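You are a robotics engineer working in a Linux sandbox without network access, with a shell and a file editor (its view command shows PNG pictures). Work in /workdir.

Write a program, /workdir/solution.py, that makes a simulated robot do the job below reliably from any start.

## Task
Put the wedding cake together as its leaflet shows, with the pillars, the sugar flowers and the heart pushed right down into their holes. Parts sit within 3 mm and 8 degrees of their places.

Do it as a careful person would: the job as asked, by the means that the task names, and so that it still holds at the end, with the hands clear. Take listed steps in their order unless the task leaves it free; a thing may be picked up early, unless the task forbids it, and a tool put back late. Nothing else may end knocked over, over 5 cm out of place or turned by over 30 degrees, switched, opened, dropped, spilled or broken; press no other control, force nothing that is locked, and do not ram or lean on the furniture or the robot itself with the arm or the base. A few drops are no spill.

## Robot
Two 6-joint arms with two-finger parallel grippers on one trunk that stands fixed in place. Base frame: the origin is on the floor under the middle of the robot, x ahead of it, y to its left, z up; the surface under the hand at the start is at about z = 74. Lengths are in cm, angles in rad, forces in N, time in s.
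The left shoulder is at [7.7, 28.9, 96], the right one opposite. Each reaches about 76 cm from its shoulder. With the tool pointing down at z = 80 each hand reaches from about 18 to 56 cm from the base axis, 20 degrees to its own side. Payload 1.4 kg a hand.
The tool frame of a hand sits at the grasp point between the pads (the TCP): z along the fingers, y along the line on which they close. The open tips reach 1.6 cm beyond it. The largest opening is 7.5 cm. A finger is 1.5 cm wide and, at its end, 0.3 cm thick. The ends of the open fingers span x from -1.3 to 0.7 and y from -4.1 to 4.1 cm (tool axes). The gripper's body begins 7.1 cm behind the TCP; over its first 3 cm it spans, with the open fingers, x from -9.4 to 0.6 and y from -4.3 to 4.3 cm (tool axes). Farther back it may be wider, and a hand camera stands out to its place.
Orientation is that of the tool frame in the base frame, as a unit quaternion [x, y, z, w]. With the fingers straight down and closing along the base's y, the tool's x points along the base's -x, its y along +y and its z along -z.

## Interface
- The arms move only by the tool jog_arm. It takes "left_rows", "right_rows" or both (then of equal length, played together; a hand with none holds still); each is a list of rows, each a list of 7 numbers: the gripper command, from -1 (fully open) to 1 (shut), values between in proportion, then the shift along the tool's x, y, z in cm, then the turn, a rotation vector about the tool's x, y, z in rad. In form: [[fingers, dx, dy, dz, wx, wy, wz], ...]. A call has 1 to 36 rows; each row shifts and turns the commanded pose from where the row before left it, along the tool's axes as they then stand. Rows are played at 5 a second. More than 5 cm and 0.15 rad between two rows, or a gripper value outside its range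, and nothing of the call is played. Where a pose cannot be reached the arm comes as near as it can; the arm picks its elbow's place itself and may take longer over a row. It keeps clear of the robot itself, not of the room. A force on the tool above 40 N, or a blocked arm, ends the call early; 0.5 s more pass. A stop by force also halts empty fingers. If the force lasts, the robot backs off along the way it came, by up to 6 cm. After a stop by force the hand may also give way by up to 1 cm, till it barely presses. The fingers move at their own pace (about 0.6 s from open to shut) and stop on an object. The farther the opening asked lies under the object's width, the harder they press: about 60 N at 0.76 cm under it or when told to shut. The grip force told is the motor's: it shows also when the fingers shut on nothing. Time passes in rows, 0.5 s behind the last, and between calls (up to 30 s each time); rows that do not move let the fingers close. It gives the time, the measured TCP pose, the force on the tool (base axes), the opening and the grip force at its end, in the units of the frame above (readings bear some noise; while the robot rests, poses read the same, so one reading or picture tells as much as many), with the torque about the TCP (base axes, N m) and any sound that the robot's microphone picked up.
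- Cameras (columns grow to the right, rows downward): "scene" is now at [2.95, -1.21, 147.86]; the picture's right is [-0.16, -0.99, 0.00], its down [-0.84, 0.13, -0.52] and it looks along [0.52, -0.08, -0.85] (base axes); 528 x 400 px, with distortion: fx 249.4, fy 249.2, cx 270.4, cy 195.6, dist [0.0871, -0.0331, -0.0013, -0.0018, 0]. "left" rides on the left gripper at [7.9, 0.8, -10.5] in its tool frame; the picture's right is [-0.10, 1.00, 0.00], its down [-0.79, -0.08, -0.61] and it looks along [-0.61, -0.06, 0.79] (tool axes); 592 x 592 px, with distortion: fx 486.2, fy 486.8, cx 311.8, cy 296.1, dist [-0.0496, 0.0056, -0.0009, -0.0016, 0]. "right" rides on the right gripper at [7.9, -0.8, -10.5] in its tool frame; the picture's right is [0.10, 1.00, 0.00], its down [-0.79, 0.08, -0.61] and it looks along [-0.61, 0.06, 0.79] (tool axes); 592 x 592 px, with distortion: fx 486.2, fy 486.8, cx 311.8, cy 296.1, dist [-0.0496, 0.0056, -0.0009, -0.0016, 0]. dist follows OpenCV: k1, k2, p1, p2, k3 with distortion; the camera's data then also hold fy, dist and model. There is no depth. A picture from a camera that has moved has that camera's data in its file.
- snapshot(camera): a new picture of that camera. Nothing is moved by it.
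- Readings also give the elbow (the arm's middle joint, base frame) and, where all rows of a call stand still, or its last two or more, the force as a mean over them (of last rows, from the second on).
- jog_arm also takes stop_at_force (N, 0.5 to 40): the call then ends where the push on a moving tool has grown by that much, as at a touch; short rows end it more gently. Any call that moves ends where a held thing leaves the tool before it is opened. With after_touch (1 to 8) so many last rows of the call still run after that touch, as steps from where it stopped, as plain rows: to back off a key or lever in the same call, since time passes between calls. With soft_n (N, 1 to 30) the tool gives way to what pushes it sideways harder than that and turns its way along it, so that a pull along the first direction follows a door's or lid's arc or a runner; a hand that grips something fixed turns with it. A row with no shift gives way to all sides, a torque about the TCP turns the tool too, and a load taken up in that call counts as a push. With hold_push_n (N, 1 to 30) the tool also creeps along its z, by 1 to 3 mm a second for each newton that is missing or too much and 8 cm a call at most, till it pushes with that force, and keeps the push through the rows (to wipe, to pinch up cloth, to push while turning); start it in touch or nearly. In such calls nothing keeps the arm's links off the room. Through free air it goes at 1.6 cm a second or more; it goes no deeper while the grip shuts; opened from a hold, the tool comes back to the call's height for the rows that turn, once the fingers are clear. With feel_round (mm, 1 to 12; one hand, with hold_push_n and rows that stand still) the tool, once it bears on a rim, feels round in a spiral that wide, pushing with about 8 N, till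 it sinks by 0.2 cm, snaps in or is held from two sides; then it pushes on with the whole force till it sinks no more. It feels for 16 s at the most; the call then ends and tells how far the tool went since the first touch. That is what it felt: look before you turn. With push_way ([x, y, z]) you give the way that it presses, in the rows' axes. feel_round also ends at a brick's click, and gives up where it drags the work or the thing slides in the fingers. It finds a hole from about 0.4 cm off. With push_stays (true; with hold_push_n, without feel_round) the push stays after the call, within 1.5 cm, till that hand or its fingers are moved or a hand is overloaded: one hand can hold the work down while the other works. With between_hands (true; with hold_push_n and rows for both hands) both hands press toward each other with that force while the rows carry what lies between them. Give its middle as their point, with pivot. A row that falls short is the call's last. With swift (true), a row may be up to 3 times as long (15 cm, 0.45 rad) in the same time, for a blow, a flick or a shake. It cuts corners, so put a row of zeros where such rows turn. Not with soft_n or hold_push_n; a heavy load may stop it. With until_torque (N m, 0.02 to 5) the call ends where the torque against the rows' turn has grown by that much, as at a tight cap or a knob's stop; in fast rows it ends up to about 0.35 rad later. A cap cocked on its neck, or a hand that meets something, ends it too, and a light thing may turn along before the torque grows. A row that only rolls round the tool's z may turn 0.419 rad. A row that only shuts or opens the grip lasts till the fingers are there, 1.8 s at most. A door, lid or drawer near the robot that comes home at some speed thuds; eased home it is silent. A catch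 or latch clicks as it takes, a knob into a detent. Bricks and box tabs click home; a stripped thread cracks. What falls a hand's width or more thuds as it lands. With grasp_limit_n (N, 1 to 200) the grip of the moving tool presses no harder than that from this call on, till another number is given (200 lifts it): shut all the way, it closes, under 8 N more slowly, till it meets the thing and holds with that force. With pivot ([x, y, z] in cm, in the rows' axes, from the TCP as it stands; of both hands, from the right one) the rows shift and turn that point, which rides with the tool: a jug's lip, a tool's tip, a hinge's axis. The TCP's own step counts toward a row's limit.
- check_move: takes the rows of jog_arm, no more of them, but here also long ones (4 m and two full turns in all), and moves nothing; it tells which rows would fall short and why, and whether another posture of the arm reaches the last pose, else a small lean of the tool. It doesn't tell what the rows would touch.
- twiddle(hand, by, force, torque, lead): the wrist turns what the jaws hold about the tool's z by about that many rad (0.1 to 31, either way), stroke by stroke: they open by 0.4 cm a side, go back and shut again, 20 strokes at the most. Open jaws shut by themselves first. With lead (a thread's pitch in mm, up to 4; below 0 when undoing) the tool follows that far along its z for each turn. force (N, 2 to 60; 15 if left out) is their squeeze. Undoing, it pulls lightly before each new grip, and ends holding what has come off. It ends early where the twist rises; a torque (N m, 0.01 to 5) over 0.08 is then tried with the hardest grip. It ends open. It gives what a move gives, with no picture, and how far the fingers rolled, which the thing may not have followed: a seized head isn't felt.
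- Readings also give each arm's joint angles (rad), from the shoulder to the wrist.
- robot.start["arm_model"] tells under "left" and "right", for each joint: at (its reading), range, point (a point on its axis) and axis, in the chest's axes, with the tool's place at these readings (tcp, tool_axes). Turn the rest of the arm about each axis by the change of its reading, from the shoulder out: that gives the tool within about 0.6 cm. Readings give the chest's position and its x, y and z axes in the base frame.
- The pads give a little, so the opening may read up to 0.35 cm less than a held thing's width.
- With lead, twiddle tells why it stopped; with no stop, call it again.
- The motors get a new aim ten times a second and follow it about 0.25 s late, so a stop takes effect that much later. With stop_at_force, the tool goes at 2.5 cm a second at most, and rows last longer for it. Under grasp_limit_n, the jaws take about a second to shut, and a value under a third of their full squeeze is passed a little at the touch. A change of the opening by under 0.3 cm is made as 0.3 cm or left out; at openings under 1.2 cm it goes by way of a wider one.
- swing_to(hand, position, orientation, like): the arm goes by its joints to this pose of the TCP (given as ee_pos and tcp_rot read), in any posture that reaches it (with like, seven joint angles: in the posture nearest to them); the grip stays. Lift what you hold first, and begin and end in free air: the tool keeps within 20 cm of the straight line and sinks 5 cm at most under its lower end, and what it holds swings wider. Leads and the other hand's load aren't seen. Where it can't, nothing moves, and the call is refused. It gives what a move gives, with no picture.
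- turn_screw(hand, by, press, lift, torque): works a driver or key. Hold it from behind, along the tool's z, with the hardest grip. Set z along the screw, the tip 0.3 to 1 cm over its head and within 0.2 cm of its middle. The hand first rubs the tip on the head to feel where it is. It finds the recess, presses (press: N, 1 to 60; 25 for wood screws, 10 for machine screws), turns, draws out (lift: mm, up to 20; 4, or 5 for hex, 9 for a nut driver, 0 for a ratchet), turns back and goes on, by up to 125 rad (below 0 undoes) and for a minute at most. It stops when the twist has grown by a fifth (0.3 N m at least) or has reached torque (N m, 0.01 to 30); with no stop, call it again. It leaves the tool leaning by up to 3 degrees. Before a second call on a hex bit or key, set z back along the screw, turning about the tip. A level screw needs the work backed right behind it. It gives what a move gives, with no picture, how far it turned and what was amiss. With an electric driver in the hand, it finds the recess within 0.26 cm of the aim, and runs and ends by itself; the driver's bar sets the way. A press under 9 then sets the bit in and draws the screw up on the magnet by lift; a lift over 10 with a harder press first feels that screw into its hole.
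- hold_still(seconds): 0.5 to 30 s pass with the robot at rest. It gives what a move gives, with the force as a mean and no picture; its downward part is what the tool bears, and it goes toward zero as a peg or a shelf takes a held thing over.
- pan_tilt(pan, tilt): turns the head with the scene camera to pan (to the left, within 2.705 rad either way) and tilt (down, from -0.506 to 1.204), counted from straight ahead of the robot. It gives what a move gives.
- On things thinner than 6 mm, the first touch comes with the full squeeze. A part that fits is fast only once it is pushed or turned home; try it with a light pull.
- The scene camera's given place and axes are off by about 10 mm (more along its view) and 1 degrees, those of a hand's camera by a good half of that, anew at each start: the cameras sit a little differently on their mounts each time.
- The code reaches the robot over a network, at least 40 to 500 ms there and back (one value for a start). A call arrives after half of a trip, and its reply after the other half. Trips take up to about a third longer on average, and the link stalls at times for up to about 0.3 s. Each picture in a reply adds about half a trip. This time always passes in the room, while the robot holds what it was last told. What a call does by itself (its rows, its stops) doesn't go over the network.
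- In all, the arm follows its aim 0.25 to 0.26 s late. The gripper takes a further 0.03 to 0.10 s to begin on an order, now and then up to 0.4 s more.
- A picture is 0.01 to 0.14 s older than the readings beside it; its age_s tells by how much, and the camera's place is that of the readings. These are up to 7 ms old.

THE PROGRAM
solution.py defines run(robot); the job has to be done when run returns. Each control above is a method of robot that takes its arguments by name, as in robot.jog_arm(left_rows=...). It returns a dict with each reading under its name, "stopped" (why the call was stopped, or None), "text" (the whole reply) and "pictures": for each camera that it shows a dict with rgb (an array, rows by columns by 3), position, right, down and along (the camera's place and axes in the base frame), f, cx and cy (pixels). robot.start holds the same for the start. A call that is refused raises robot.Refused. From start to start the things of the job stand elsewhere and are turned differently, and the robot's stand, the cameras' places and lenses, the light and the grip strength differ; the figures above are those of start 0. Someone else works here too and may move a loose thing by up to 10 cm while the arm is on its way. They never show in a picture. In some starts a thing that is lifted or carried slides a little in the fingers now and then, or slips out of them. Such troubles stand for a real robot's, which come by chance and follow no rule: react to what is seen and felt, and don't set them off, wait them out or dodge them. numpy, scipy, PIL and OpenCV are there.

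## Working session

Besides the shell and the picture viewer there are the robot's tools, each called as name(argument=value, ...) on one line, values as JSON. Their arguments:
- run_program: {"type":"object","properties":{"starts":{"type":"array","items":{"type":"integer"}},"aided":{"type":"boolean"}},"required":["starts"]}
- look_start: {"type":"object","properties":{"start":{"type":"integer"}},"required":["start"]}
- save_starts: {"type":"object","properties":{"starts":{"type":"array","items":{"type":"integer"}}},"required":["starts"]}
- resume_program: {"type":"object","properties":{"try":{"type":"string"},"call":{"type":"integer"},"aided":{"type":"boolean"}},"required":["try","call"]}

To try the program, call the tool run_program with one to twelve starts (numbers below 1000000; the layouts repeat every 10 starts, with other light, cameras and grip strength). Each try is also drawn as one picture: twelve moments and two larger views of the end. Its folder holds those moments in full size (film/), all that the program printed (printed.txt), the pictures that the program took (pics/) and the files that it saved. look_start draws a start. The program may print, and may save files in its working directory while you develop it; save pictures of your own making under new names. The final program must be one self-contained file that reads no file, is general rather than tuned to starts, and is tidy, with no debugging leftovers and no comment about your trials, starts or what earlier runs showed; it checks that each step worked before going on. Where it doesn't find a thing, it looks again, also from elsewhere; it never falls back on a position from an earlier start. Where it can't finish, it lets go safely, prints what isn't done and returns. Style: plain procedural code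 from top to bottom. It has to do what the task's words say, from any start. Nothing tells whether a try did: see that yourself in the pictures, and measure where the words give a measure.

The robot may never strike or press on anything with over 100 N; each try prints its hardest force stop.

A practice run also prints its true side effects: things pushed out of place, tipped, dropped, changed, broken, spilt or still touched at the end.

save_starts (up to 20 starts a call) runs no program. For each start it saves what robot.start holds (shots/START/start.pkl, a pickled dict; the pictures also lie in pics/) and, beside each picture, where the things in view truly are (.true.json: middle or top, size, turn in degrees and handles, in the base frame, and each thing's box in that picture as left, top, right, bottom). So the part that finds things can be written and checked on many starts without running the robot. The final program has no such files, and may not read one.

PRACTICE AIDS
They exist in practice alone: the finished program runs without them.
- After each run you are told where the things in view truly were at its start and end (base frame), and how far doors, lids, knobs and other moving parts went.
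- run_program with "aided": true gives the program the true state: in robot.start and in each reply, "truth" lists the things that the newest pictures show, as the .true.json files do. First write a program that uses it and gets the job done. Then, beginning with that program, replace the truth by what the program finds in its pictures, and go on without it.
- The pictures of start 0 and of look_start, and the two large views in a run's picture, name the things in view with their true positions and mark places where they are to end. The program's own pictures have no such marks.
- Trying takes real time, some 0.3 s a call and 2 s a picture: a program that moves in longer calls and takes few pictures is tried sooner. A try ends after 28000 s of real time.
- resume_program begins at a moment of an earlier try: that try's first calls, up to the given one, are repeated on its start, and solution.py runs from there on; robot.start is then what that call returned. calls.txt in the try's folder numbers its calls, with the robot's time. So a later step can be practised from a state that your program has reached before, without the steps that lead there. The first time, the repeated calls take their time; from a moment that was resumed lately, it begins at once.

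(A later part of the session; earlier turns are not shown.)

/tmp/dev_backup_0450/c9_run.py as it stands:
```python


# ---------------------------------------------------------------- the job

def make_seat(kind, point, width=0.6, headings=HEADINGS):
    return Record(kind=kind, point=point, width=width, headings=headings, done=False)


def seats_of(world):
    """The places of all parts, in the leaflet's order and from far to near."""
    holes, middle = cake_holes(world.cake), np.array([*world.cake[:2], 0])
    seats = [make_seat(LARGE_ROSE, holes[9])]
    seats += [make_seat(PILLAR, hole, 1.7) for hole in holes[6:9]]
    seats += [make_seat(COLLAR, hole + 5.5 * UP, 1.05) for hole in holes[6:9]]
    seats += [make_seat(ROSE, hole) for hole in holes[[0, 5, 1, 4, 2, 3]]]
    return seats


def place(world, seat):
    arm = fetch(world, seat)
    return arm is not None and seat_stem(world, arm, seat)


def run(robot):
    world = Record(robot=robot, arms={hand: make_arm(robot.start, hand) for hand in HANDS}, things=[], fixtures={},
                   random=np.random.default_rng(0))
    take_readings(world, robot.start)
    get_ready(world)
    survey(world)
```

```bash
cd /workdir; cat dev/c85_seat.py dev/c9_run.py dev/x_dev.py dev/z_end.py; cat mk dev/o dev/sm dev/lg; ls dev runs | head -120
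```

```text
# ---------------------------------------------------------------- aiming a held part at its seat

HOVER = 1.1


def carried(world, arm, foot, axis):
    """The tool's pose in which its load has this foot and axis, and the yaw of its seat if that matters."""
    thing = held(arm)
    period = 2 * np.pi / thing.kind.turns
    off = (thing.yaw - world.cake[2] + period / 2) % period - period / 2
    rot = tipped_to(axis) @ turn(2, thing.yaw - off * (period > 1)) @ arm.load.frame.T
    return foot - rot @ arm.load.foot, rot


def come_over(world, arm, seat):
    """Bring the held part upright over its seat. Tells whether it got there."""
    load = arm.load
    rots = turn(2, world.cake[2] + np.linspace(0, 2 * np.pi, load.kind.turns, endpoint=False)) @ load.frame.T
    scores = seat_scores(world, arm, seat, load.foot, rots)
    park(world, other_arm(world, arm))
    best = travel_to_best(world, arm, joints_for(arm, seat.point + 2.4 * UP - rots @ load.foot, rots), scores)
    say('  over', best is not None and (scores[best], np.degrees(np.arctan2(*rots[best, 1::-1, 2]))), 't', world.reply['time_s'])  #D
    load.known, load.anchored, world.watching = np.eye(3), False, False
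    return best is not None and holds(arm)


def in_picture(arm, q, points):
    """The share of the points that the arm's camera shows, clear of its fingers, in each of these postures."""
    pos, rot = true_pose(arm, q)
    local = ((points - pos[:, None]) @ rot - arm.cam_pos) @ arm.cam_rot
    x, y = np.abs(local[..., 0] / local[..., 2]), local[..., 1] / local[..., 2]
    return ((x < 0.52) & (y > -0.55) & ((y < -0.17) | (x < 0.18) & (y < 0.15))).mean(1)


def watch(world, arm, seat):
    """Bring the other hand's camera to where it best adds to what is known of the load's place."""
    watcher, (height, radius) = other_arm(world, arm), seat.kind.edge[-1]
    watcher.grip = -1.0
    target = seat.point + 0.5 * UP
    q, rays, distances = viewpoints(world, watcher, target, 18 + radius, 34 + radius)
    doubt = np.einsum("ni,ij,nj->n", rays, arm.load.known, rays) ** -0.5
    points = np.vstack([seat.marks, seat.point + turned((HOVER, radius), (HOVER + height, radius))])
    room = np.minimum(open_view(world, watcher, target, rays), open_view(world, watcher, target + UP, rays) + 0.3)
    scores = np.interp(room, (-2, 0.45, 1.3), (-12, 2, 3)) - 0.07 * distances + 0.5 * ease_of(q) \
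        - 3 * np.abs(rays[:, 2] + seat.steepness) - np.log(doubt / doubt.min(initial=9)) + 4 * in_picture(watcher, q, points) - 3
    best = travel_to_best(world, watcher, q, scores)
    say('  watch', best is not None and (rays[best], distances[best], scores[best]), 't', world.reply['time_s'])  #D
    world.watching, world.view_shift = best is not None, None


def blur(load, by):
    """The load's place has become less sure by so much."""
    load.known = np.linalg.inv(np.linalg.inv(load.known) + by ** 2 * np.eye(3))


def doubt_of(load):
    return np.linalg.eigvalsh(np.linalg.inv(load.known)[:2, :2])[1] ** 0.5


def learn(arm, ways, amounts, errors):
    """Take in that the load's foot lies by these amounts farther along these directions than was thought."""
    ways = ways / errors[:, None]
    arm.load.known = arm.load.known + ways.T @ ways
    arm.load.foot = arm.load.foot + np.linalg.solve(arm.load.known, ways.T @ (amounts / errors)) @ arm.rot


def hides(thing, view, point):
    """Whether the thing's lower end comes between the camera and the point."""
    height, radius = thing.kind.edge[-1]
    local = (point + np.outer(np.arange(0, 15, 0.2), unit(view.pos - point)) - thing.foot) @ frame_of(thing)
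    return ((norm(local[:, :2]) < radius) & (local[:, 2] > thing.kind.edge[0][0] - 0.15) & (local[:, 2] < height)).any()


def sight(world, arm, eye, seat, reach):
    """Measure the held part against the holes at its seat in one picture."""
    load, view, thing = arm.load, look(world, eye), held(arm)
    if eye is arm and load.kind is MIDDLE_TIER:
        off = tier_turn(thing, [view])
        keep(view, 'yaw', thing=dev_thing(thing), squash=thing.squash); say('    turn', off and np.degrees(off), 'yaw', np.degrees(thing.yaw + (off or 0)), dev_truth(world, thing))  #D
        load.frame = load.frame @ turn(2, off or 0.0)
        return
    error = None if eye is arm else world.view_shift
    if error is None:
        error = hole_shift(view, [mark for mark in seat.marks if not hides(thing, view, mark)], seat.width, 0.9)
    if error is not None:
        view.pos, load.anchored = view.pos + error, True
        if eye is not arm:
            world.view_shift = error
    shift, axis, clarity = (trace_ribbon if load.kind in TIERS else trace)(view, thing, reach)
    keep(view, 'sight', guess=dev_thing(thing), squash=thing.squash, fit=(thing.foot + shift, axis), marks=seat.marks, width=seat.width, reach=reach, anchored=error is not None)  #D
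    if clarity > 0.08 and (error is not None or reach > 0.9):
        ray = unit(thing.foot - view.pos)
        side = unit(np.cross(axis, ray))
        ways = np.array([side, np.cross(ray, side)])
        learn(arm, ways, ways @ shift, np.array([0.03, 0.05 + 0.03 * load.kind.edge[-1][1]]) + 0.22 * (error is None))
        load.frame = rotation((0.5 if eye is arm else 0.8) * np.cross(thing.axis, axis) @ arm.rot) @ load.frame
    say('    sight', eye.name[0], error, float(clarity), 'moved', shift, 'tip', held(arm).foot - seat.point, 'axis', held(arm).axis)  #D


def measure(world, arm, seat, reach, viewpoints_left):
    """Measure the held part with both hands' cameras, from further viewpoints while it is in doubt."""
    sight(world, arm, arm, seat, reach)
    for moves in range(viewpoints_left + 1):
        if moves or not world.watching:
            watch(world, arm, seat)
        if world.watching:
            sight(world, arm, other_arm(world, arm), seat, reach)
        if doubt_of(arm.load) < 0.1:
            break


def sinking_way(arm):
    """Where the load's foot goes for each cm that it rises when only the shoulder turns."""
    lever = levers(arm, arm.load.foot)[:, 1]
    return lever / lever[2]


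def sink(world, arm, z, press):
    """Lower the load's foot to this height and press on a little, by the shoulder alone so that it keeps its aim."""
    lead = (arm.trail * strain(arm, arm.q))[1]
    for extra in (0.0, 0.4):
        depth = held(arm).foot[2] - z + press + extra
        step = -depth / levers(arm, arm.load.foot)[2, 1]
        shares = np.append(np.linspace(0, 1, int(abs(depth) / 0.55) + 3)[1:], [1, 1])
        play(world, arm, arm.q + np.outer(np.append(step * shares + lead, step), np.eye(6)[1]))
        if held(arm).foot[2] < z + 0.12:
            break


def aim(world, arm, seat, landing, axis):
    """Hold the part so that it will sink to this place with this axis. Tells whether it is known to be there."""
    load = arm.load
    slide(world, arm, *carried(world, arm, landing + (HOVER + 0.6) * sinking_way(arm), axis), 0.25)
    blur(load, 0.2)
    for step in range(7):
        measure(world, arm, seat, 1.0 if doubt_of(load) > 0.3 else 0.5, 2 if step < 3 else 0)
        foot = held(arm).foot
        goal = landing + sinking_way(arm) * np.clip(foot[2] - landing[2], HOVER - 0.3, HOVER + 0.3)
        pos, rot = carried(world, arm, goal, axis)
        twist = rotvec(rot @ arm.rot.T)
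        say('   aim', step, 'miss', foot - goal, 'twist', twist, 'doubt', doubt_of(load), dev_truth(world, held(arm)))  #D
        if not holds(arm) or step and not load.anchored:
            return False
        if step < 3 and norm(twist / [0.06, 0.06, 0.008 * load.kind.turns]) > 1:
            slide(world, arm, pos, rot, 0.25)
            blur(load, 0.12)
        elif norm(foot - goal) < 0.08 + 0.01 * step:
            break
        else:
            nudge(world, arm, load.foot, landing + sinking_way(arm) * HOVER, 0.05, 0.25, 3)
            blur(load, 0.04)
    return doubt_of(load) < 0.3


# ---------------------------------------------------------------- putting a part in its seat

def lower(world, arm, foot):
    slide(world, arm, foot - arm.rot @ arm.load.foot, arm.rot, 0.15, touching=True)


def push_home(world, arm, seat):
    """Push the part down, harder each time, till it is as deep as it should be."""
    bottom = seat.point - seat.travel * UP
    for beyond in (0.5, 1.2, 2.5, 4.5):
        lower(world, arm, bottom - beyond * UP)
        say('  push', held(arm).foot - bottom, arm.force, arm.gap, dev_truth(world, make_thing(seat.kind, bottom)))  #D
        if held(arm).foot[2] < bottom[2] + 0.2:
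            break


def fit_stem(world, arm, seat, point):
    """Put a stem or a pillar into its hole. Tells whether it went in."""
    if not aim(world, arm, seat, point, UP):
        return False
    sink(world, arm, point[2], 0.45)
    lower(world, arm, point - 1.3 * UP)
    say('  probe', held(arm).foot - seat.point, arm.force, dev_truth(world, held(arm)))  #D
    if held(arm).foot[2] > point[2] - 0.6:
        return False
    push_home(world, arm, seat)
    return True


def fit_collar(world, arm, seat, point):
    """Hook a collar's low edge beside the pillar's top, swing it against the pillar and tip it down over it."""
    low = arm.side * unit(levers(arm, arm.load.foot)[:, 0])
    slanted = unit(UP + 0.25 * low)
    if not aim(world, arm, seat, point + 0.3 * low - 0.07 * unit(arm.rot[:, 2] * [1, 1, 0]), slanted):
        return False
    sink(world, arm, point[2] - 0.1, 0.35)
    say('  sunk', held(arm).foot - seat.point, dev_truth(world, make_thing(COLLAR, seat.point)))  #D
    lever, lead = levers(arm, arm.load.foot), arm.trail * strain(arm, arm.q)
    swing, drop = -arm.side * (0.9 / norm(lever[:, 0]) + lead[0]), -0.6 / lever[2, 1] + lead[1]
    shares = np.clip(np.arange(1, 10)[:, None] / [4, 3] - [0, 1.5], 0, 1)
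    play(world, arm, arm.q + shares * [swing, drop] @ np.eye(2, 6))
    glide(world, arm, [joints_for(arm, *carried(world, arm, point - push * low - depth * UP, axis))
                       for push, depth, axis in ((0.4, 0.7, slanted), (0.3, 1.1, UP), (0.0, 1.3, UP))], 0.15, touching=True)
    say('  tipped', held(arm).foot - seat.point, arm.force, dev_truth(world, held(arm)))  #D
    if held(arm).foot[2] > point[2] - 0.6:
        return False
    push_home(world, arm, seat)
    return True


def fit_middle_tier(world, arm, seat, point):
    """Slant the tier and put two pegs into their pillars, then let it tip level between loosened fingers."""
    low = max(unit(BUD_HOLES * [1, 1, 0]) @ turn(2, world.cake[2]).T, key=lambda way: abs(way @ arm.rot[:, 1]))
    slanted = unit(UP + 0.17 * low)
    landing = point + 2.3 * (low - norm(held(arm).squash @ arm.rot[:, 1]) * tipped_to(slanted) @ low)
    if not aim(world, arm, seat, landing, slanted):
        return False
    T = lambda s: (keep(look(world, other_arm(world, arm)), 'tier'), say('  ', s, held(arm).foot - landing, arm.force, arm.gap, dev_truth(world, make_thing(MIDDLE_TIER, seat.point - UP))))  #D
    sink(world, arm, landing[2] - 0.65, 0.15)
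    T('sunk')  #D
    if held(arm).foot[2] > landing[2] - 0.4:
        return False
    pos, rot, arm.weight = arm.pos, arm.rot, 0.0
    leaning_on = arm.q + joints_for(arm, pos + low, rot) - joints_for(arm, pos, rot)
    play(world, arm, [leaning_on])
    T('preload')  #D
    arm.grip = 1 - 1.45 / 3.75
    play(world, arm, [leaning_on] * 14)
    T('caged')  #D
    slide(world, arm, pos - low, rot, 0.15, touching=True)
    T('level')  #D
    return True


def fit_top_tier(world, arm, seat, point):
    """Rest the top tier's hole lightly on the dowel, down which it slides by itself."""
    if not aim(world, arm, seat, point, UP):
        return False
    sink(world, arm, point[2], 0.25)
    keep(look(world, other_arm(world, arm)), 'tier'); say('  sunk', held(arm).foot - seat.point, arm.force, dev_truth(world, make_thing(TOP_TIER, seat.point)))  #D
    return True


def shows_in_place(view, thing, slack):
    """Whether the picture shows the part upright in its place, at most so much too high."""
    if thing.kind is PILLAR:
        shift = hole_shift(view, [thing.foot + 12.5 * UP], 1.05, 1.2)
    elif thing.kind in TIERS:
        shift, axis, clarity = trace_ribbon(view, thing, 1.2)
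        say('  axis', axis, float(clarity))  #D
        shift = shift if clarity > 0.08 and norm(axis[:2]) < 0.07 else None
    else:
        shift, quality, _ = match(view, thing, 1.2)
        say('  quality', quality, _)  #D
        shift = shift if quality > 0.25 else None
    keep(view, 'sits', thing=dev_thing(thing)); say('  SITS', shift, dev_truth(DEV, thing))  #D
    return shift is not None and shift[2] < slack and norm(shift) < 0.9


def sits(world, arm, thing):
    """Whether the part is seen to be down in its place: by the other hand's camera, or else from further sides."""
    watcher = other_arm(world, arm)
    if world.watching and world.view_shift is not None:
        view = look(world, watcher)
        view.pos = view.pos + world.view_shift
        if shows_in_place(view, thing, 0.3):
            return True
    arm.grip = -1.0
    return any(shows_in_place(view, thing, 0.4) for eye in (watcher, arm, watcher)
               for view in look_round(world, eye, grip_point(thing), 20 + thing.kind.spot[1], 2, thing, 0.4))


def put(world, arm, seat):
    """Put the held part in its seat, trying a little to the side if it won't go. Tells whether it sits there."""
    kind = seat.kind
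    fit = {COLLAR.name: fit_collar, MIDDLE_TIER.name: fit_middle_tier, TOP_TIER.name: fit_top_tier}.get(kind.name, fit_stem)
    if not come_over(world, arm, seat):
        return False
    for attempt in range(7):
        entered = fit(world, arm, seat, seat.point + ring(0.1 * attempt ** 0.5 * (attempt > 1), [137.5 * attempt])[0])
        say('  TRY', attempt, held(arm).foot - seat.point, 'IN' if entered else 'out', arm.gap, 't', world.reply['time_s'])  #D
        if entered:
            left, rot = held(arm), arm.rot
            let_go(world, arm, 2.5 if kind is MIDDLE_TIER else 1.0)
            thing = make_thing(kind, seat.point - kind.depth * UP, UP, world.cake[2])
            world.things.append(thing)
            thing.seated = sits(world, arm, thing)
            if thing.seated:
                return True
            forget(world, thing)
            say('  TAKE BACK')  #D
            if not (grip(world, arm, left, rot, in_sight=False) and come_over(world, arm, seat)):
                return False
        elif not (holds(arm) and arm.load.anchored):
            return False
        elif attempt % 2:
            world.watching = False
        blur(arm.load, 0.25)
    return False


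# ---------------------------------------------------------------- the job

def make_seat(kind, point, marks=None, width=0.6, steepness=0.45):
    """A place for a part: where its foot goes in, and the holes by which that place is recognised."""
    return Record(kind=kind, point=point, marks=np.array([point]) if marks is None else marks, width=width,
                  steepness=steepness, travel={COLLAR.name: 3.0, TOP_TIER.name: 0.3}.get(kind.name, kind.depth))


def seats_of(world):
    """The places of all parts, in the leaflet's order and from far to near."""
    holes, middle = cake_holes(world.cake), np.array([*world.cake[:2], 0])
    bores = holes[6:9] + (PILLAR_TOP - CAKE_TOP) * UP
    bud_holes = middle + MIDDLE_TOP * UP + BUD_HOLES * [1, 1, 0] @ turn(2, world.cake[2]).T
    return [make_seat(LARGE_ROSE, holes[9]),
            *[make_seat(PILLAR, hole, width=1.7) for hole in holes[6:9]],
            *[make_seat(COLLAR, bore, width=1.05, steepness=0.4) for bore in bores],
            *[make_seat(ROSE, hole) for hole in holes[[0, 5, 1, 4, 2, 3]]],
            make_seat(MIDDLE_TIER, middle + PILLAR_TOP * UP, bores, 1.05, 0.22),
            make_seat(TOP_TIER, middle + DOWEL_TOP * UP, bud_holes, steepness=0.35),
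            *[make_seat(BUD, hole) for hole in bud_holes],
            make_seat(HEART, middle + SUMMIT * UP)]


def place(world, number):
    """Fill a seat, starting over where something goes wrong. Tells whether its part is seen to sit in it."""
    for _ in range(4):
        seat = seats_of(world)[number]
        arm = fetch(world, seat)
        if arm is None:
            break
        if put(world, arm, seat):
            return True
        last_place = arm.pos
        say('  PUT FAILED', bool(arm.load), arm.gap)  #D
        if arm.load and holds(arm):
            slide(world, arm, arm.pos + 2.5 * UP, arm.rot, 0.25)
            lay_down(world, arm, seat_merits(world, seat))
        arm.load, arm.weight, arm.grip = None, 0.0, -1.0
        follow_cake(world)
        find_again(world, seat.kind, last_place)
    return False


def run(robot):
    world = Record(robot=robot, arms={hand: make_arm(robot.start, hand) for hand in HANDS}, things=[], fixtures={},
                   random=np.random.default_rng(0))
    take_readings(world, robot.start)
    if not get_ready(world):
        print("Nothing is done: the bottom tier was not found.")
        return
    survey(world)
    names = [seat.kind.name for seat in seats_of(world)]
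    done = 0
    while done < len(names) and place(world, done):
        done += 1
    for arm in world.arms.values():
        arm.grip = -1.0
        park(world, arm)
    print("Not put in place: " + ", ".join(names[done:]) + "." if done < len(names) else "The cake is put together.")


import pickle, time, io
DEV = Record(log=[], f=None, truth=None, off=np.zeros(3), n=0, keep=True, glides=[], nudges=[])
def say(*a):
    if DEV.f is None: DEV.f = open('log.txt', 'w')
    def fmt(x):
        if isinstance(x, float): return '%.2f' % x
        if isinstance(x, np.ndarray): return '[' + ' '.join(('%.2f' % v).replace('0.', '.', int(abs(v) < .995)) for v in x.ravel()) + ']'
        if isinstance(x, (tuple, list)): return '(' + ' '.join(map(fmt, x)) + ')'
        if isinstance(x, dict): return ' '.join('%s:%s' % (k, fmt(v)) for k, v in x.items())
        return str(x)
    print(*map(fmt, a), file=DEV.f, flush=True)
NAMES = {'middle tier': 'middle cake tier', 'top tier': 'top cake tier', 'pillar': 'cake pillar', 'collar': 'pillar collar', 'rose': 'sugar rose', 'large rose': 'large sugar rose', 'rosebud': 'sugar rosebud', 'heart': 'heart topper'}
def dev_thing(t): return t and (t.kind.name, t.foot.copy(), t.axis.copy(), float(t.yaw), float(t.quality))
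def dev_truth(world, thing):
    if not thing or not DEV.truth: return ''
    c = thing.foot + thing.axis * thing.kind.shape[-1][1] / 2
    L = [t for t in DEV.truth if t['name'] == NAMES[thing.kind.name]]
    if not L: return 'T?'
    t = min(L, key=lambda t: norm(np.array(t['centre']) + DEV.off - c))
    return ('T', np.array(t['centre']) + DEV.off - c, 'tilt', t.get('tilt', 0), 'yaw', t.get('yaw'))
def keep(view, tag=None, **kw):
    d = {k: v for k, v in vars(view).items() if k not in ('arm', 'rgb', 'colours')}
    if DEV.keep: pickle.dump(dict(d, hand=view.arm.name if view.arm else None, errors=view.arm.errors if view.arm else None, table=getattr(view.arm, 'table_colour', None), tag=tag, step=DEV.n, truth=DEV.truth, off=DEV.off, png=cv2.imencode('.jpg', view.rgb[..., ::-1], [1, 97, cv2.IMWRITE_JPEG_SAMPLING_FACTOR, cv2.IMWRITE_JPEG_SAMPLING_FACTOR_444])[1], **kw), open('log.pkl', 'ab'))
    return view
def note(reply):
    return [x for x in reply['text'].split('\n') if not x.startswith(('left_', 'right_', 'chest', 'head pan', 'time_s', 'stops so far', 'left joints', 'right joints')) and x.strip()]
class Spy:
    def __init__(s, robot): s.r, s.start, s.Refused, s.calls = robot, robot.start, robot.Refused, 0
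    def __getattr__(s, name):
        def call(**k):
            r = getattr(s.r, name)(**k); s.calls += 1; DEV.truth = r.get('truth') or DEV.truth
            if name != 'snapshot' and (r['stopped'] or note(r)): say('!!', name, r['time_s'], str(r['stopped'])[:90], str(note(r))[:170])
            return r
        return call
class Pk(pickle.Pickler):
    def persistent_id(s, o): return o.name if any(o is k for k in KINDS) else None
class Un(pickle.Unpickler):
    def persistent_load(s, n): return next(k for k in KINDS if k.name == n)
def checkpoint(world, n):
    d = {k: v for k, v in vars(world).items() if k not in ('robot', 'reply')}
    pickle.dump((DEV.glides, DEV.nudges), open('glides.pkl', 'wb'))
    Pk(open('w%s.pkl' % n, 'wb')).dump((d, DEV.off)); say('=== CHECKPOINT', n, 'call', world.robot.calls, 't', world.reply['time_s'], 'cpu', time.process_time())
def resume(robot, run, n, call=0):
    d, DEV.off = Un(open('/workdir/runs/%s/w%s.pkl' % (run, n), 'rb')).load(); w = Record(robot=Spy(robot), **d); w.robot.calls = call
    for a in w.arms.values():
        if a.trail.ndim == 2: a.trail, a.droop = a.trail.mean(0), (a.trail[1] - a.trail[0]) / 2; a.stiction = a.trail * 1.1
    for t in w.things: t.squash = np.eye(3); t.grip, t.widths = t.kind.grip, t.kind.widths; t.seated = getattr(t, 'seated', None) or bool(getattr(t, 'seat', None))
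    take_readings(w, robot.start); blind(w); w.seats = seats_of(w); return w
def blind(w):
    if 'truth' in w.robot.start and not getattr(w, 'blind', 0): w.blind = 1; w.robot.pan_tilt(pan=2.6, tilt=-.5); w.robot.snapshot(camera='scene')
def fresh(robot):
    w = Record(robot=Spy(robot), arms={h: make_arm(robot.start, h) for h in HANDS}, things=[], fixtures={}, random=np.random.default_rng(0))
    take_readings(w, robot.start); say('ready', get_ready(w), w.cake, w.reply['time_s'])
    c = [t for t in DEV.truth or [] if t['name'] == 'bottom cake tier']
    if c: DEV.off = np.array([*(w.cake[:2] - c[0]['centre'][:2]), 0])
    blind(w); survey(w)
    for t in w.things: say('  found', dev_thing(t))
    w.seats = seats_of(w); return w
def steps(w, which):
    for n in which:
        DEV.n = n; checkpoint(w, n); ok = place(w, n); say('RESULT', n, w.seats[n].kind.name, ok)
        if not ok: return
    checkpoint(w, n + 1)
    for a in w.arms.values(): a.grip = -1.; park(w, a)
_run = run
def run(robot):
    import traceback
    try: _run(robot)
    except Exception: say('CRASH', traceback.format_exc()[-900:]); print('CRASH')
#!/bin/bash
cd /workdir; cat dev/c1_kin.py dev/c15_parts.py $(python3 -c "import glob;print(*sorted(glob.glob('dev/c[2-9]*_*.py'),key=lambda f:f.replace('_','!')))") dev/x_dev.py "$@" dev/z_end.py > /workdir/solution.py; python3 -m py_compile solution.py; rm -f v/a.png
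#!/bin/bash
cd /workdir; rm -f v/a.png; python3 -c "exec(open('/workdir/dev/off.py').read().replace('os.path.dirname(os.path.abspath(__file__))','\"/workdir/dev\"'));import sys;exec(sys.stdin.read())"
#!/usr/bin/env python3
# one line per start: for each step the number of fetch inspections / tries and trouble marks
import sys,glob,re
for d in sorted(glob.glob('/workdir/runs/%s*'%sys.argv[1])):
    try: L=open(d+'/log.txt').read().split('\n')
    except Exception: continue
    out=[]; cur=''
    for l in L:
        s=l.strip()
        if s.startswith('=== CHECKPOINT'): out.append(cur); cur=s.split()[2]+':'
        for k,c in (('inspect','i'),('lay down','L'),('NO LAY','N'),('FIND AGAIN','F'),('TAKE BACK','B'),('PUT FAILED','P'),('no route','R'),('!!','!'),('CRASH','CRASH'),('lifted','g')):
            if s.startswith(k): cur+=c
        if s.startswith('TRY'): cur+='+' if ' IN ' in s else '-'
        if s.startswith('RESULT') and s.endswith('False'): cur+='=FAIL'
    out.append(cur)
    print(d.split('/')[-1],' '.join(o for o in out if not o.endswith(':ig+')), '| last', [l for l in L if 'CHECKPOINT' in l][-1:][0][15:] if any('CHECKPOINT' in l for l in L) else '')
#!/bin/bash
# newest log (or of run $1), optional grep pattern $2
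cd /workdir; d=$(ls -d runs/${1:-}* | tail -1); grep -E "${2:-.}" $d/log.txt | cut -c1-${W:-200}
dev:
c15_parts.py
c1_kin.py
c2_move.py
c3_cal.py
c4_plan.py
c55_see.py
c5_grasp.py
c6_start.py
c7_aim.py
c85_seat.py
c8_fetch.py
c9_run.py
e30.py
e31.py
e32.py
e33.py
e34.py
e35.py
e36.py
ed.py
layouts.pkl
lg
mk10.py
mock.py
o
off.py
old
sm
x_dev.py
z_end.py

runs:
002_start1
003_start3
004_start3
005_start1
005_start3
005_start6
006_start3
007_start3
008_start3
009_start3
010_start3
011_start3
012_start3
013_start3
014_start3
015_start3
016_start3
017_start3
018_start3
019_start3
020_start3
021_start3
022_start3
023_start3
024_start3
025_start3
026_start3
027_start3
028_start3
029_start3
030_start10
030_start11
030_start12
030_start13
030_start14
030_start15
030_start16
030_start17
030_start18
030_start19
031_start15
032_start20
032_start21
032_start22
032_start23
032_start24
032_start26
032_start27
032_start28
032_start29
033_start32
034_start32
035_start32
036_start32
037_start32
038_start32
039_start32
040_start32
041_start32
042_start32
043_start32
044_start32
045_start40
045_start41
045_start42
045_start43
045_start44
045_start45
045_start46
045_start47
045_start48
045_start49
046_start42
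046_start46
046_start48
046_start49
```

View /workdir/start0/pics/000_scene.png

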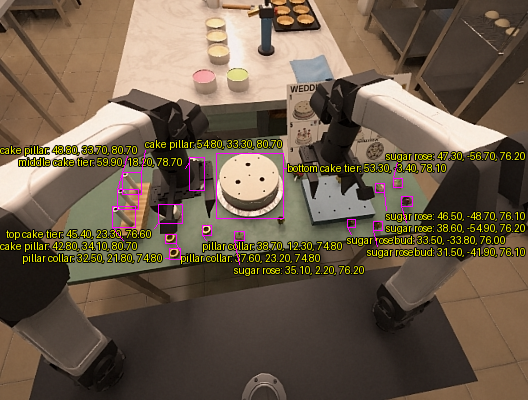

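```bash
cd /workdir; cat dev/off.py dev/ed.py dev/e35.py dev/e36.py; dev/sm 045
```

```text
import sys,pickle,os
_d=os.path.dirname(os.path.abspath(__file__))
import glob as _g
for _f in [_d+'/c1_kin.py',_d+'/c15_parts.py']+sorted(_g.glob(_d+'/c[2-9]*_*.py'),key=lambda f:f.replace('_','!'))+[_d+'/x_dev.py']: exec(compile(open(_f).read(),_f,'exec'))
np.set_printoptions(precision=2,suppress=True,linewidth=200)
_st=pickle.load(open(_d+'/../shots/0/start.pkl','rb'))
def records(run):
    f=open(f'{_d}/../runs/{run}/log.pkl','rb')
    while True:
        try: d=pickle.load(f)
        except EOFError: return
        yield from d if isinstance(d,list) else [d]
def load(run,tag=None,step=None):
    out=[]
    for d in records(run):
        if tag and d['tag'] not in tag.split() or step is not None and d['step'] not in np.atleast_1d(step): continue
        v=Record(**d); v.rgb=cv2.imdecode(v.png,1)
        if 'step' in d: v.rgb=np.ascontiguousarray(v.rgb[...,::-1])
        v.arm=None; v.colours=None
        if v.hand: v.arm=make_arm(_st,v.hand); set_errors(v.arm,v.errors); v.arm.table_colour=getattr(v,'table',None)
        out.append(v)
    return out
def show(ims,cols=3,name='a',scale=1,flip=False):
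    ims=[np.ascontiguousarray(i[::-1,::-1]) if flip else i for i in ims]
    H=max(i.shape[0] for i in ims); W=max(i.shape[1] for i in ims)
    ims=[np.pad(i,((0,H-i.shape[0]),(0,W-i.shape[1]),(0,0))) for i in ims]
    while len(ims)%cols: ims.append(ims[0]*0)
    m=np.vstack([np.hstack(ims[i:i+cols]) for i in range(0,len(ims),cols)])
    if scale!=1: m=cv2.resize(m,None,fx=scale,fy=scale,interpolation=cv2.INTER_AREA if scale<1 else cv2.INTER_CUBIC)
    cv2.imwrite(f'{_d}/../v/{name}.png',m[:,:,::-1])
RUNS=['032_start%d'%s for s in (20,21,22,23,24)]+['031_start15']+['032_start%d'%s for s in (26,27,28,29)]
def scene(run):
    V=load(run); a,b,cake=pickle.load(open(f'{_d}/../runs/{run}/cal2.pkl','rb')); T=[]
    for v in V[1:]: set_errors(v.arm,a if v.hand=='left' else b); place_view(v)
    for v in V:
        for t in v.truth or []:
            if not any(u['name']==t['name'] and norm(np.subtract(u['centre'],t['centre']))<.5 for u in T): T.append(dict(t))
    c=[t for t in T if t['name']=='bottom cake tier'][0]; a=cake[2]-np.radians(c['yaw']+90); c0=np.array([*c['centre'][:2],0])
    for t in T: t['p']=turn(2,a)@(t['centre']-c0)+[*cake[:2],0]; t['a']=np.radians(t['yaw'])+a
    return V[1:],cake,T,V[0]
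import json
def pic_views(run, arms):
    out=[]; last={}
    for f in sorted(_g.glob(f'{_d}/../runs/{run}/pics/*.png')):
        h=f.split('_')[-1][:-4]
        if h=='scene' or '/000_' in f: continue
        d=json.load(open(f[:-4]+'.json')); arm=arms[h]
        v=Record(arm=arm,file=f,rgb=cv2.imread(f)[:,:,::-1],dist=np.array(d['dist'],float),matrix=np.array([[d['f'],0,d['cx']],[0,d['fy'],d['cy']],[0,0,1]]),pos=np.array(d['position']),rot=np.column_stack([d['right'],d['down'],d['along']]),gap=7.5)
        rot=v.rot@arm.mount_rot.T; v.q=nominal_joints(arm,v.pos-rot@arm.mount_pos,rot); v.heading=np.sign(v.q-last.get(h,v.q)); last[h]=v.q; place_view(v); out.append(v)
    return out

def world_of(run):
    V,cake,T,H=scene(run)
    for h in HANDS:
        vs=[v for v in V if v.hand==h]; tc=table_colour(vs,cake)
        for v in vs: v.arm.table_colour=tc
    w=Record(cake=cake,things=[],fixtures=dict(cake=[(*cake[:2],0,0,0,9.9,82.2),(*cake[:2],0,0,0,12,75.2)]),random=np.random.default_rng(0))
    return w,V,T
COL={1:(40,90,50),2:(80,120,255),4:(255,255,255),8:(170,110,50),16:(0,255,0),32:(255,230,0),64:(255,100,200),128:(255,0,0),256:(30,30,30),0:(0,0,80)}
def paint(v):
    c=colours(v); im=np.zeros(c.shape+(3,),np.uint8)
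    for k,x in COL.items(): im[c==k]=x
    return im
def overlay(v,things,im=None,col=(0,255,255)):
    im=v.rgb.copy() if im is None else im
    for t in things:
        if (middle_of(t)-v.pos)@v.rot[:,2]<6: continue
        for c,p in t.kind.looks: cv2.polylines(im,[cv2.convexHull(np.int32(8*project(v,t.foot+p@frame_of(t).T)))],True,{'collar':(255,0,0),'heart':(255,0,255),'rosebud':(0,0,255)}.get(t.kind.name,col),1,cv2.LINE_AA,3)
    return im
def layout(i):
    d=pickle.load(open(_d+'/layouts.pkl','rb'))[i]; K={k.name:k for k in KINDS}
    w=Record(cake=d['cake'],fixtures=d['fixtures'],things=[make_thing(K[n],f,a,y) for n,f,a,y in d['things']],random=np.random.default_rng(0),arms={h:make_arm(_st,h) for h in HANDS},T=d['T'])
    for a,e in zip(w.arms.values(),d['errors']):
        set_errors(a,e); a.q=np.array([0.75*a.side,-0.3,1.6,1.4,0,0]); a.gap=7.5; a.pos,a.rot=true_pose(a,a.q)
    return w
def plan_picture(w,S=5):
    im=np.full((62*S,130*S,3),230,np.uint8); P=lambda p:(int((65-p[1])*S),int((80-p[0])*S))
    for name,ss in w.fixtures.items():
        for x,y,yaw,l,wd,r,top in ss:
            if r: cv2.circle(im,P((x,y)),int(r*S),(120,120,120),1)
            else: cv2.polylines(im,[np.int32([P(np.array([x,y,0])+turn(2,yaw)@[a*l,b*wd,0]) for a,b in ((1,1),(1,-1),(-1,-1),(-1,1))])],True,(120,120,120),1)
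    C={'middle tier':(200,150,150),'top tier':(200,150,150),'pillar':(0,0,0),'heart':(255,0,255),'collar':(200,150,0),'large rose':(255,0,0),'rose':(255,100,160),'rosebud':(0,150,0)}
    for t in w.things:
        m=middle_of(t); cv2.circle(im,P(m),int(t.kind.spot[1]*S),C[t.kind.name],-1 if t.axis[2]>.95 else 2); cv2.line(im,P(m),P(t.foot),(0,0,0),2)
        if t.axis[2]<.95: cv2.putText(im,'%d'%np.degrees(np.arccos(t.axis[2].clip(-1,1))),P(m+[2,-1.5,0]),0,.4,(0,0,200))
    for a in w.arms.values():
        cv2.circle(im,P(a.base),int(59.7*S),(150,200,255),1)
    return im

DEV.f=sys.stdout
def th(d): return make_thing(next(k for k in KINDS if k.name==d[0]),d[1],d[2],d[3])
def crop(v,p,half=3.,size=240,im=None):
    """upright crop round a point"""
    c=project(v,p); u=project(v,p+.1*(UP-unit(p-v.pos)*unit(p-v.pos)[2]))-c; u=unit(u); r=np.array([-u[1],u[0]]); s=half*v.matrix[0,0]/((p-v.pos)@v.rot[:,2])/(size/2)
    M=np.column_stack([r*s,-u*s,c-r*s*size/2+u*s*size/2]); return cv2.warpAffine(v.rgb if im is None else im,M,(size,size),flags=cv2.INTER_LINEAR|cv2.WARP_INVERSE_MAP),cv2.invertAffineTransform(M)
def mark(im,M,v,pts,col,line=False):
    P=project(v,np.atleast_2d(pts))@M[:,:2].T+M[:,2]
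    if line: cv2.polylines(im,[np.int32(8*P)],False,col,1,cv2.LINE_AA,3)
    else:
        for p in P: cv2.circle(im,tuple(np.int32(8*p)),12,col,-1,cv2.LINE_AA,3)
def sights(V,size=200):
    out=[]
    for v in V:
        t=th(v.guess); r=t.kind.edge[-1][1]; im,M=crop(v,t.foot+.2*UP,2.2+1.1*r,size); mark(im,M,v,v.marks,(0,255,0) if v.anchored else (255,0,255))
        f=th(v.guess); f.foot=v.fit[0]; f.squash=getattr(v,'squash',np.eye(3)); P=(project(v,f.foot+(ring(f.kind.ribbon[1],np.arange(0,360,6))+f.kind.ribbon[0]*UP)@(f.squash@tipped_to(v.fit[1])).T) if f.kind.ribbon else outline_of(v,f,v.fit[1])[0][::3])@M[:,:2].T+M[:,2]
        for p in P: cv2.circle(im,tuple(np.int32(8*p)),5,(255,0,0),-1,cv2.LINE_AA,3)
        cv2.putText(im,'%d%s'%(v.step,v.hand[0]),(2,12),0,.45,(0,0,255)); out.append(im)
    return out
def fits(V,size=200):
    out=[]
    for v in V:
        t=th(v.thing); im,M=crop(v,middle_of(t),2.5+t.kind.spot[1]*1.2+2*(t.kind is PILLAR),size)
        for c,p in t.kind.looks: cv2.polylines(im,[cv2.convexHull(np.int32(8*(project(v,t.foot+p@frame_of(t).T)@M[:,:2].T+M[:,2])))],True,(0,255,255),1,cv2.LINE_AA,3)
        cv2.putText(im,'%d%s %s %.2f'%(v.step,v.hand[0],v.tag,v.thing[4]),(2,12),0,.45,(255,255,0)); out.append(im)
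    return out
def sub(p,*pairs):
    p='/workdir/dev/'+p; s=open(p).read()
    for a,b in zip(pairs[::2],pairs[1::2]):
        assert s.count(a)==1,(p,a,s.count(a)); s=s.replace(a,b)
    open(p,'w').write(s)
def between(p,a,b,new):
    p='/workdir/dev/'+p; s=open(p).read(); i=s.index(a); j=s.index(b,i+1) if b else len(s)
    open(p,'w').write(s[:i]+new+s[j:])
def run(robot):
    steps(fresh(robot), range(19))
def run(robot):
    w = fresh(robot); seat = w.seats[13]; thing = loose(w, MIDDLE_TIER)[0]; merits = seat_merits(w, seat)
    arm = plan_fetch(w, [thing], merits).arm; thing = inspect(w, arm, thing); plan = plan_fetch(w, [thing], merits); rot = plan.rot; arm = plan.arm
    checkpoint(w, 13)
    gf = lambda: (arm.gap, w.reply[arm.name + '_grip_force'])
    def see():
        v = keep(look(w, arm), 'dent'); t = held(arm) if arm.load else thing; fr = frame_of(t)
        local = Record(**dict(vars(v), pos=(v.pos - t.foot) @ fr, rot=fr.T @ v.rot))
        _, P, W = holes_on_level(local, 6.7); P = P[(norm(P[:, :2]) < 5.5) & (np.abs(np.log(W / .6)) < .6)]
        return [float(norm(a - b)) for a, b in combinations(P, 2)], dev_truth(w, t)[1:4]
    def wait(t): take_readings(w, w.robot.hold_still(seconds=t)); return gf()
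    arm.grip = 1 - 2.6 / 3.75; travel(w, arm, joints_for(arm, grip_point(thing) - rot @ PINCH - 4.5 * rot[:, 2], rot))
    for limits in ((4,), (5,), (6,), (5, 7), (5, 9)):
        slide(w, arm, grip_point(thing) - rot @ PINCH - 2 * rot[:, 2], rot, .25)
        v = look(w, arm); s = hole_shift(v, thing.foot + BUD_HOLES @ frame_of(thing).T, .6, 1.2)
        if s is not None: r = unit(grip_point(thing) - v.pos); thing.foot = thing.foot - (s - r * s[2] / r[2])
        slide(w, arm, grip_point(thing) - rot @ PINCH, rot, .25); miss = nudge(w, arm, PINCH, grip_point(thing), .1, .15, 3)
        say('LIM', limits, 'shift', s, 'miss', miss, see()); r = []
        for l in limits: set_opening(w, arm, 0, l); r += [gf(), wait(1.5)]
        frame = rot.T @ frame_of(thing); pinch = (grip_point(thing) - arm.pos) @ arm.rot * [1, 0, 1]
        arm.load = Record(kind=MIDDLE_TIER, foot=pinch - thing.grip * frame[:, 2], frame=frame, widths=thing.widths); p0, r0 = arm.pos, arm.rot
        say('  shut', r, see()); arm.weight = 4.; slide(w, arm, p0 + 1.5 * UP, r0, .25); a = see(); say('  lift', gf(), arm.pos[2] - p0[2], a)
        if isinstance(a[1], tuple) and a[1][0][2] > -.7 and arm.gap > .5:
            for k in range(3):
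                slide(w, arm, p0 + [-4, 0, 5], rotation(.17 * np.cross(UP, r0[:, 1])) @ r0, .5); wait(8); slide(w, arm, p0 + [0, 0, 3], r0, .5)
            say('  held', gf(), see())
        slide(w, arm, p0 + .1 * UP, r0, .2); thing.foot[:2] = held(arm).foot[:2]; arm.load, arm.weight = None, 0.; set_opening(w, arm, 2.6); wait(2); say('  open', see())
    slide(w, arm, arm.pos - 5 * rot[:, 2], rot, .3); park(w, arm)
    arm = w.arms['right']; arm.grip = 0.
    if abs(w.cake[1] + 5) < 1.5:
        for lean, roll in ((0, 0), (.5, 0), (.7, 0), (.85, 0), (1., 0), (1., .3), (1., -.3), (1.3, 0)):
            R = leaning(HEADINGS, lean, roll); best = None
            for spot in free_spots(w, 3.):
                low = min((np.array([x, y, z]) @ R[0][2]) for x, z in ((-9.4, -7.1), (-.5, 1.6)) for y in (-4.3, 4.3) for y in [y if x < -1 else y / 2.3])
                P = np.tile(spot + (2.5 - low) * UP, (36, 1)); sc = rate(w, arm, P, R, ((0, 0, 3.75), (-1.2, 0, 3.75)))
                if best is None or sc.max() > best[0]: best = sc.max(), P[0], R[sc.argmax()]
            if best[0] < 0 or not travel(w, arm, joints_for(arm, best[1], best[2])): say('none', lean); continue
            out = []
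            for d in (1, 2, 3, 4):
                slide(w, arm, best[1] - d * UP, best[2], .15, True)
                c = [float((arm.pos + arm.rot @ p)[2] - 74) for p in ([-.5, 1.9, 1.6], [-.5, -1.9, 1.6], [-9.4, 4.3, -7.1], [-9.4, -4.3, -7.1])]
                out.append((min(c[:2]), min(c[2:]), float(arm.force[2])))
            say('PALM', lean, roll, best[1][:2], out); slide(w, arm, best[1] + UP, best[2], .3)
045_start40  0:igLig+ 5:iFCRASH | last 5 call 329 t 667.10 cpu 51.57
045_start41  0:igLig+ 8:iig+ 10:igLig+ 11:igLig-------PLFigLig+ 12:igLig+ 13:ig+Bg-+ 14:ig+BgPFFFFFiFFiFiFFF=FAIL | last 14 call 1107 t 2044.70 cpu 172.85
045_start42  10:igLigiFig-+ 11:iiigLig+ 12:iiiiiiiiii=FAIL | last 12 call 719 t 1334.50 cpu 95.18
045_start43  8:ig--+BgPFig+ 9:iig+ 11:iigLig+ 12:FFFFFFFFFF=FAIL | last 12 call 864 t 1611.80 cpu 107.62
045_start44  0:ig--+ 1:iiiiiiiiii=FAIL | last 1 call 211 t 364.30 cpu 35.21
045_start45  0:igLig+ 5:ig!+ 9:i!g+ 10:igLig+ 11:!!iF!iFFFFFFFFF=FAIL | last 11 call 614 t 1367.10 cpu 92.55
045_start46  4:ig!!!!+ 8:iig-+ 9:iig+ 11:iiiiiiigLig+ 12:igLig+ 13:iig-------PLFig-+Bg+ 14:ig+BgPFiFiFiFiFiFiFiFFFiF=FAIL | last 14 call 1170 t 2217.40 cpu 150.96
045_start47  1:iiiiiiiiii=FAIL | last 1 call 160 t 308.00 cpu 28.61
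045_start48  0:ig-PLFig+Bg+ 9:ig-------PLFig-----!--PLFiFig+ 13:iig!+Bg-+ 14:ig+BgPFi!iFiFiFiFiiFiFiFig=FAIL | last 14 call 1346 t 2437.40 cpu 154.26
045_start49  9:iig+ 11:igLig+ 12:igLig+ 13:ig--+Bg+Bg---PLFig--+BgPFFFFiFFiFFFFF=FAIL | last 13 call 670 t 1245.30 cpu 94.96
```

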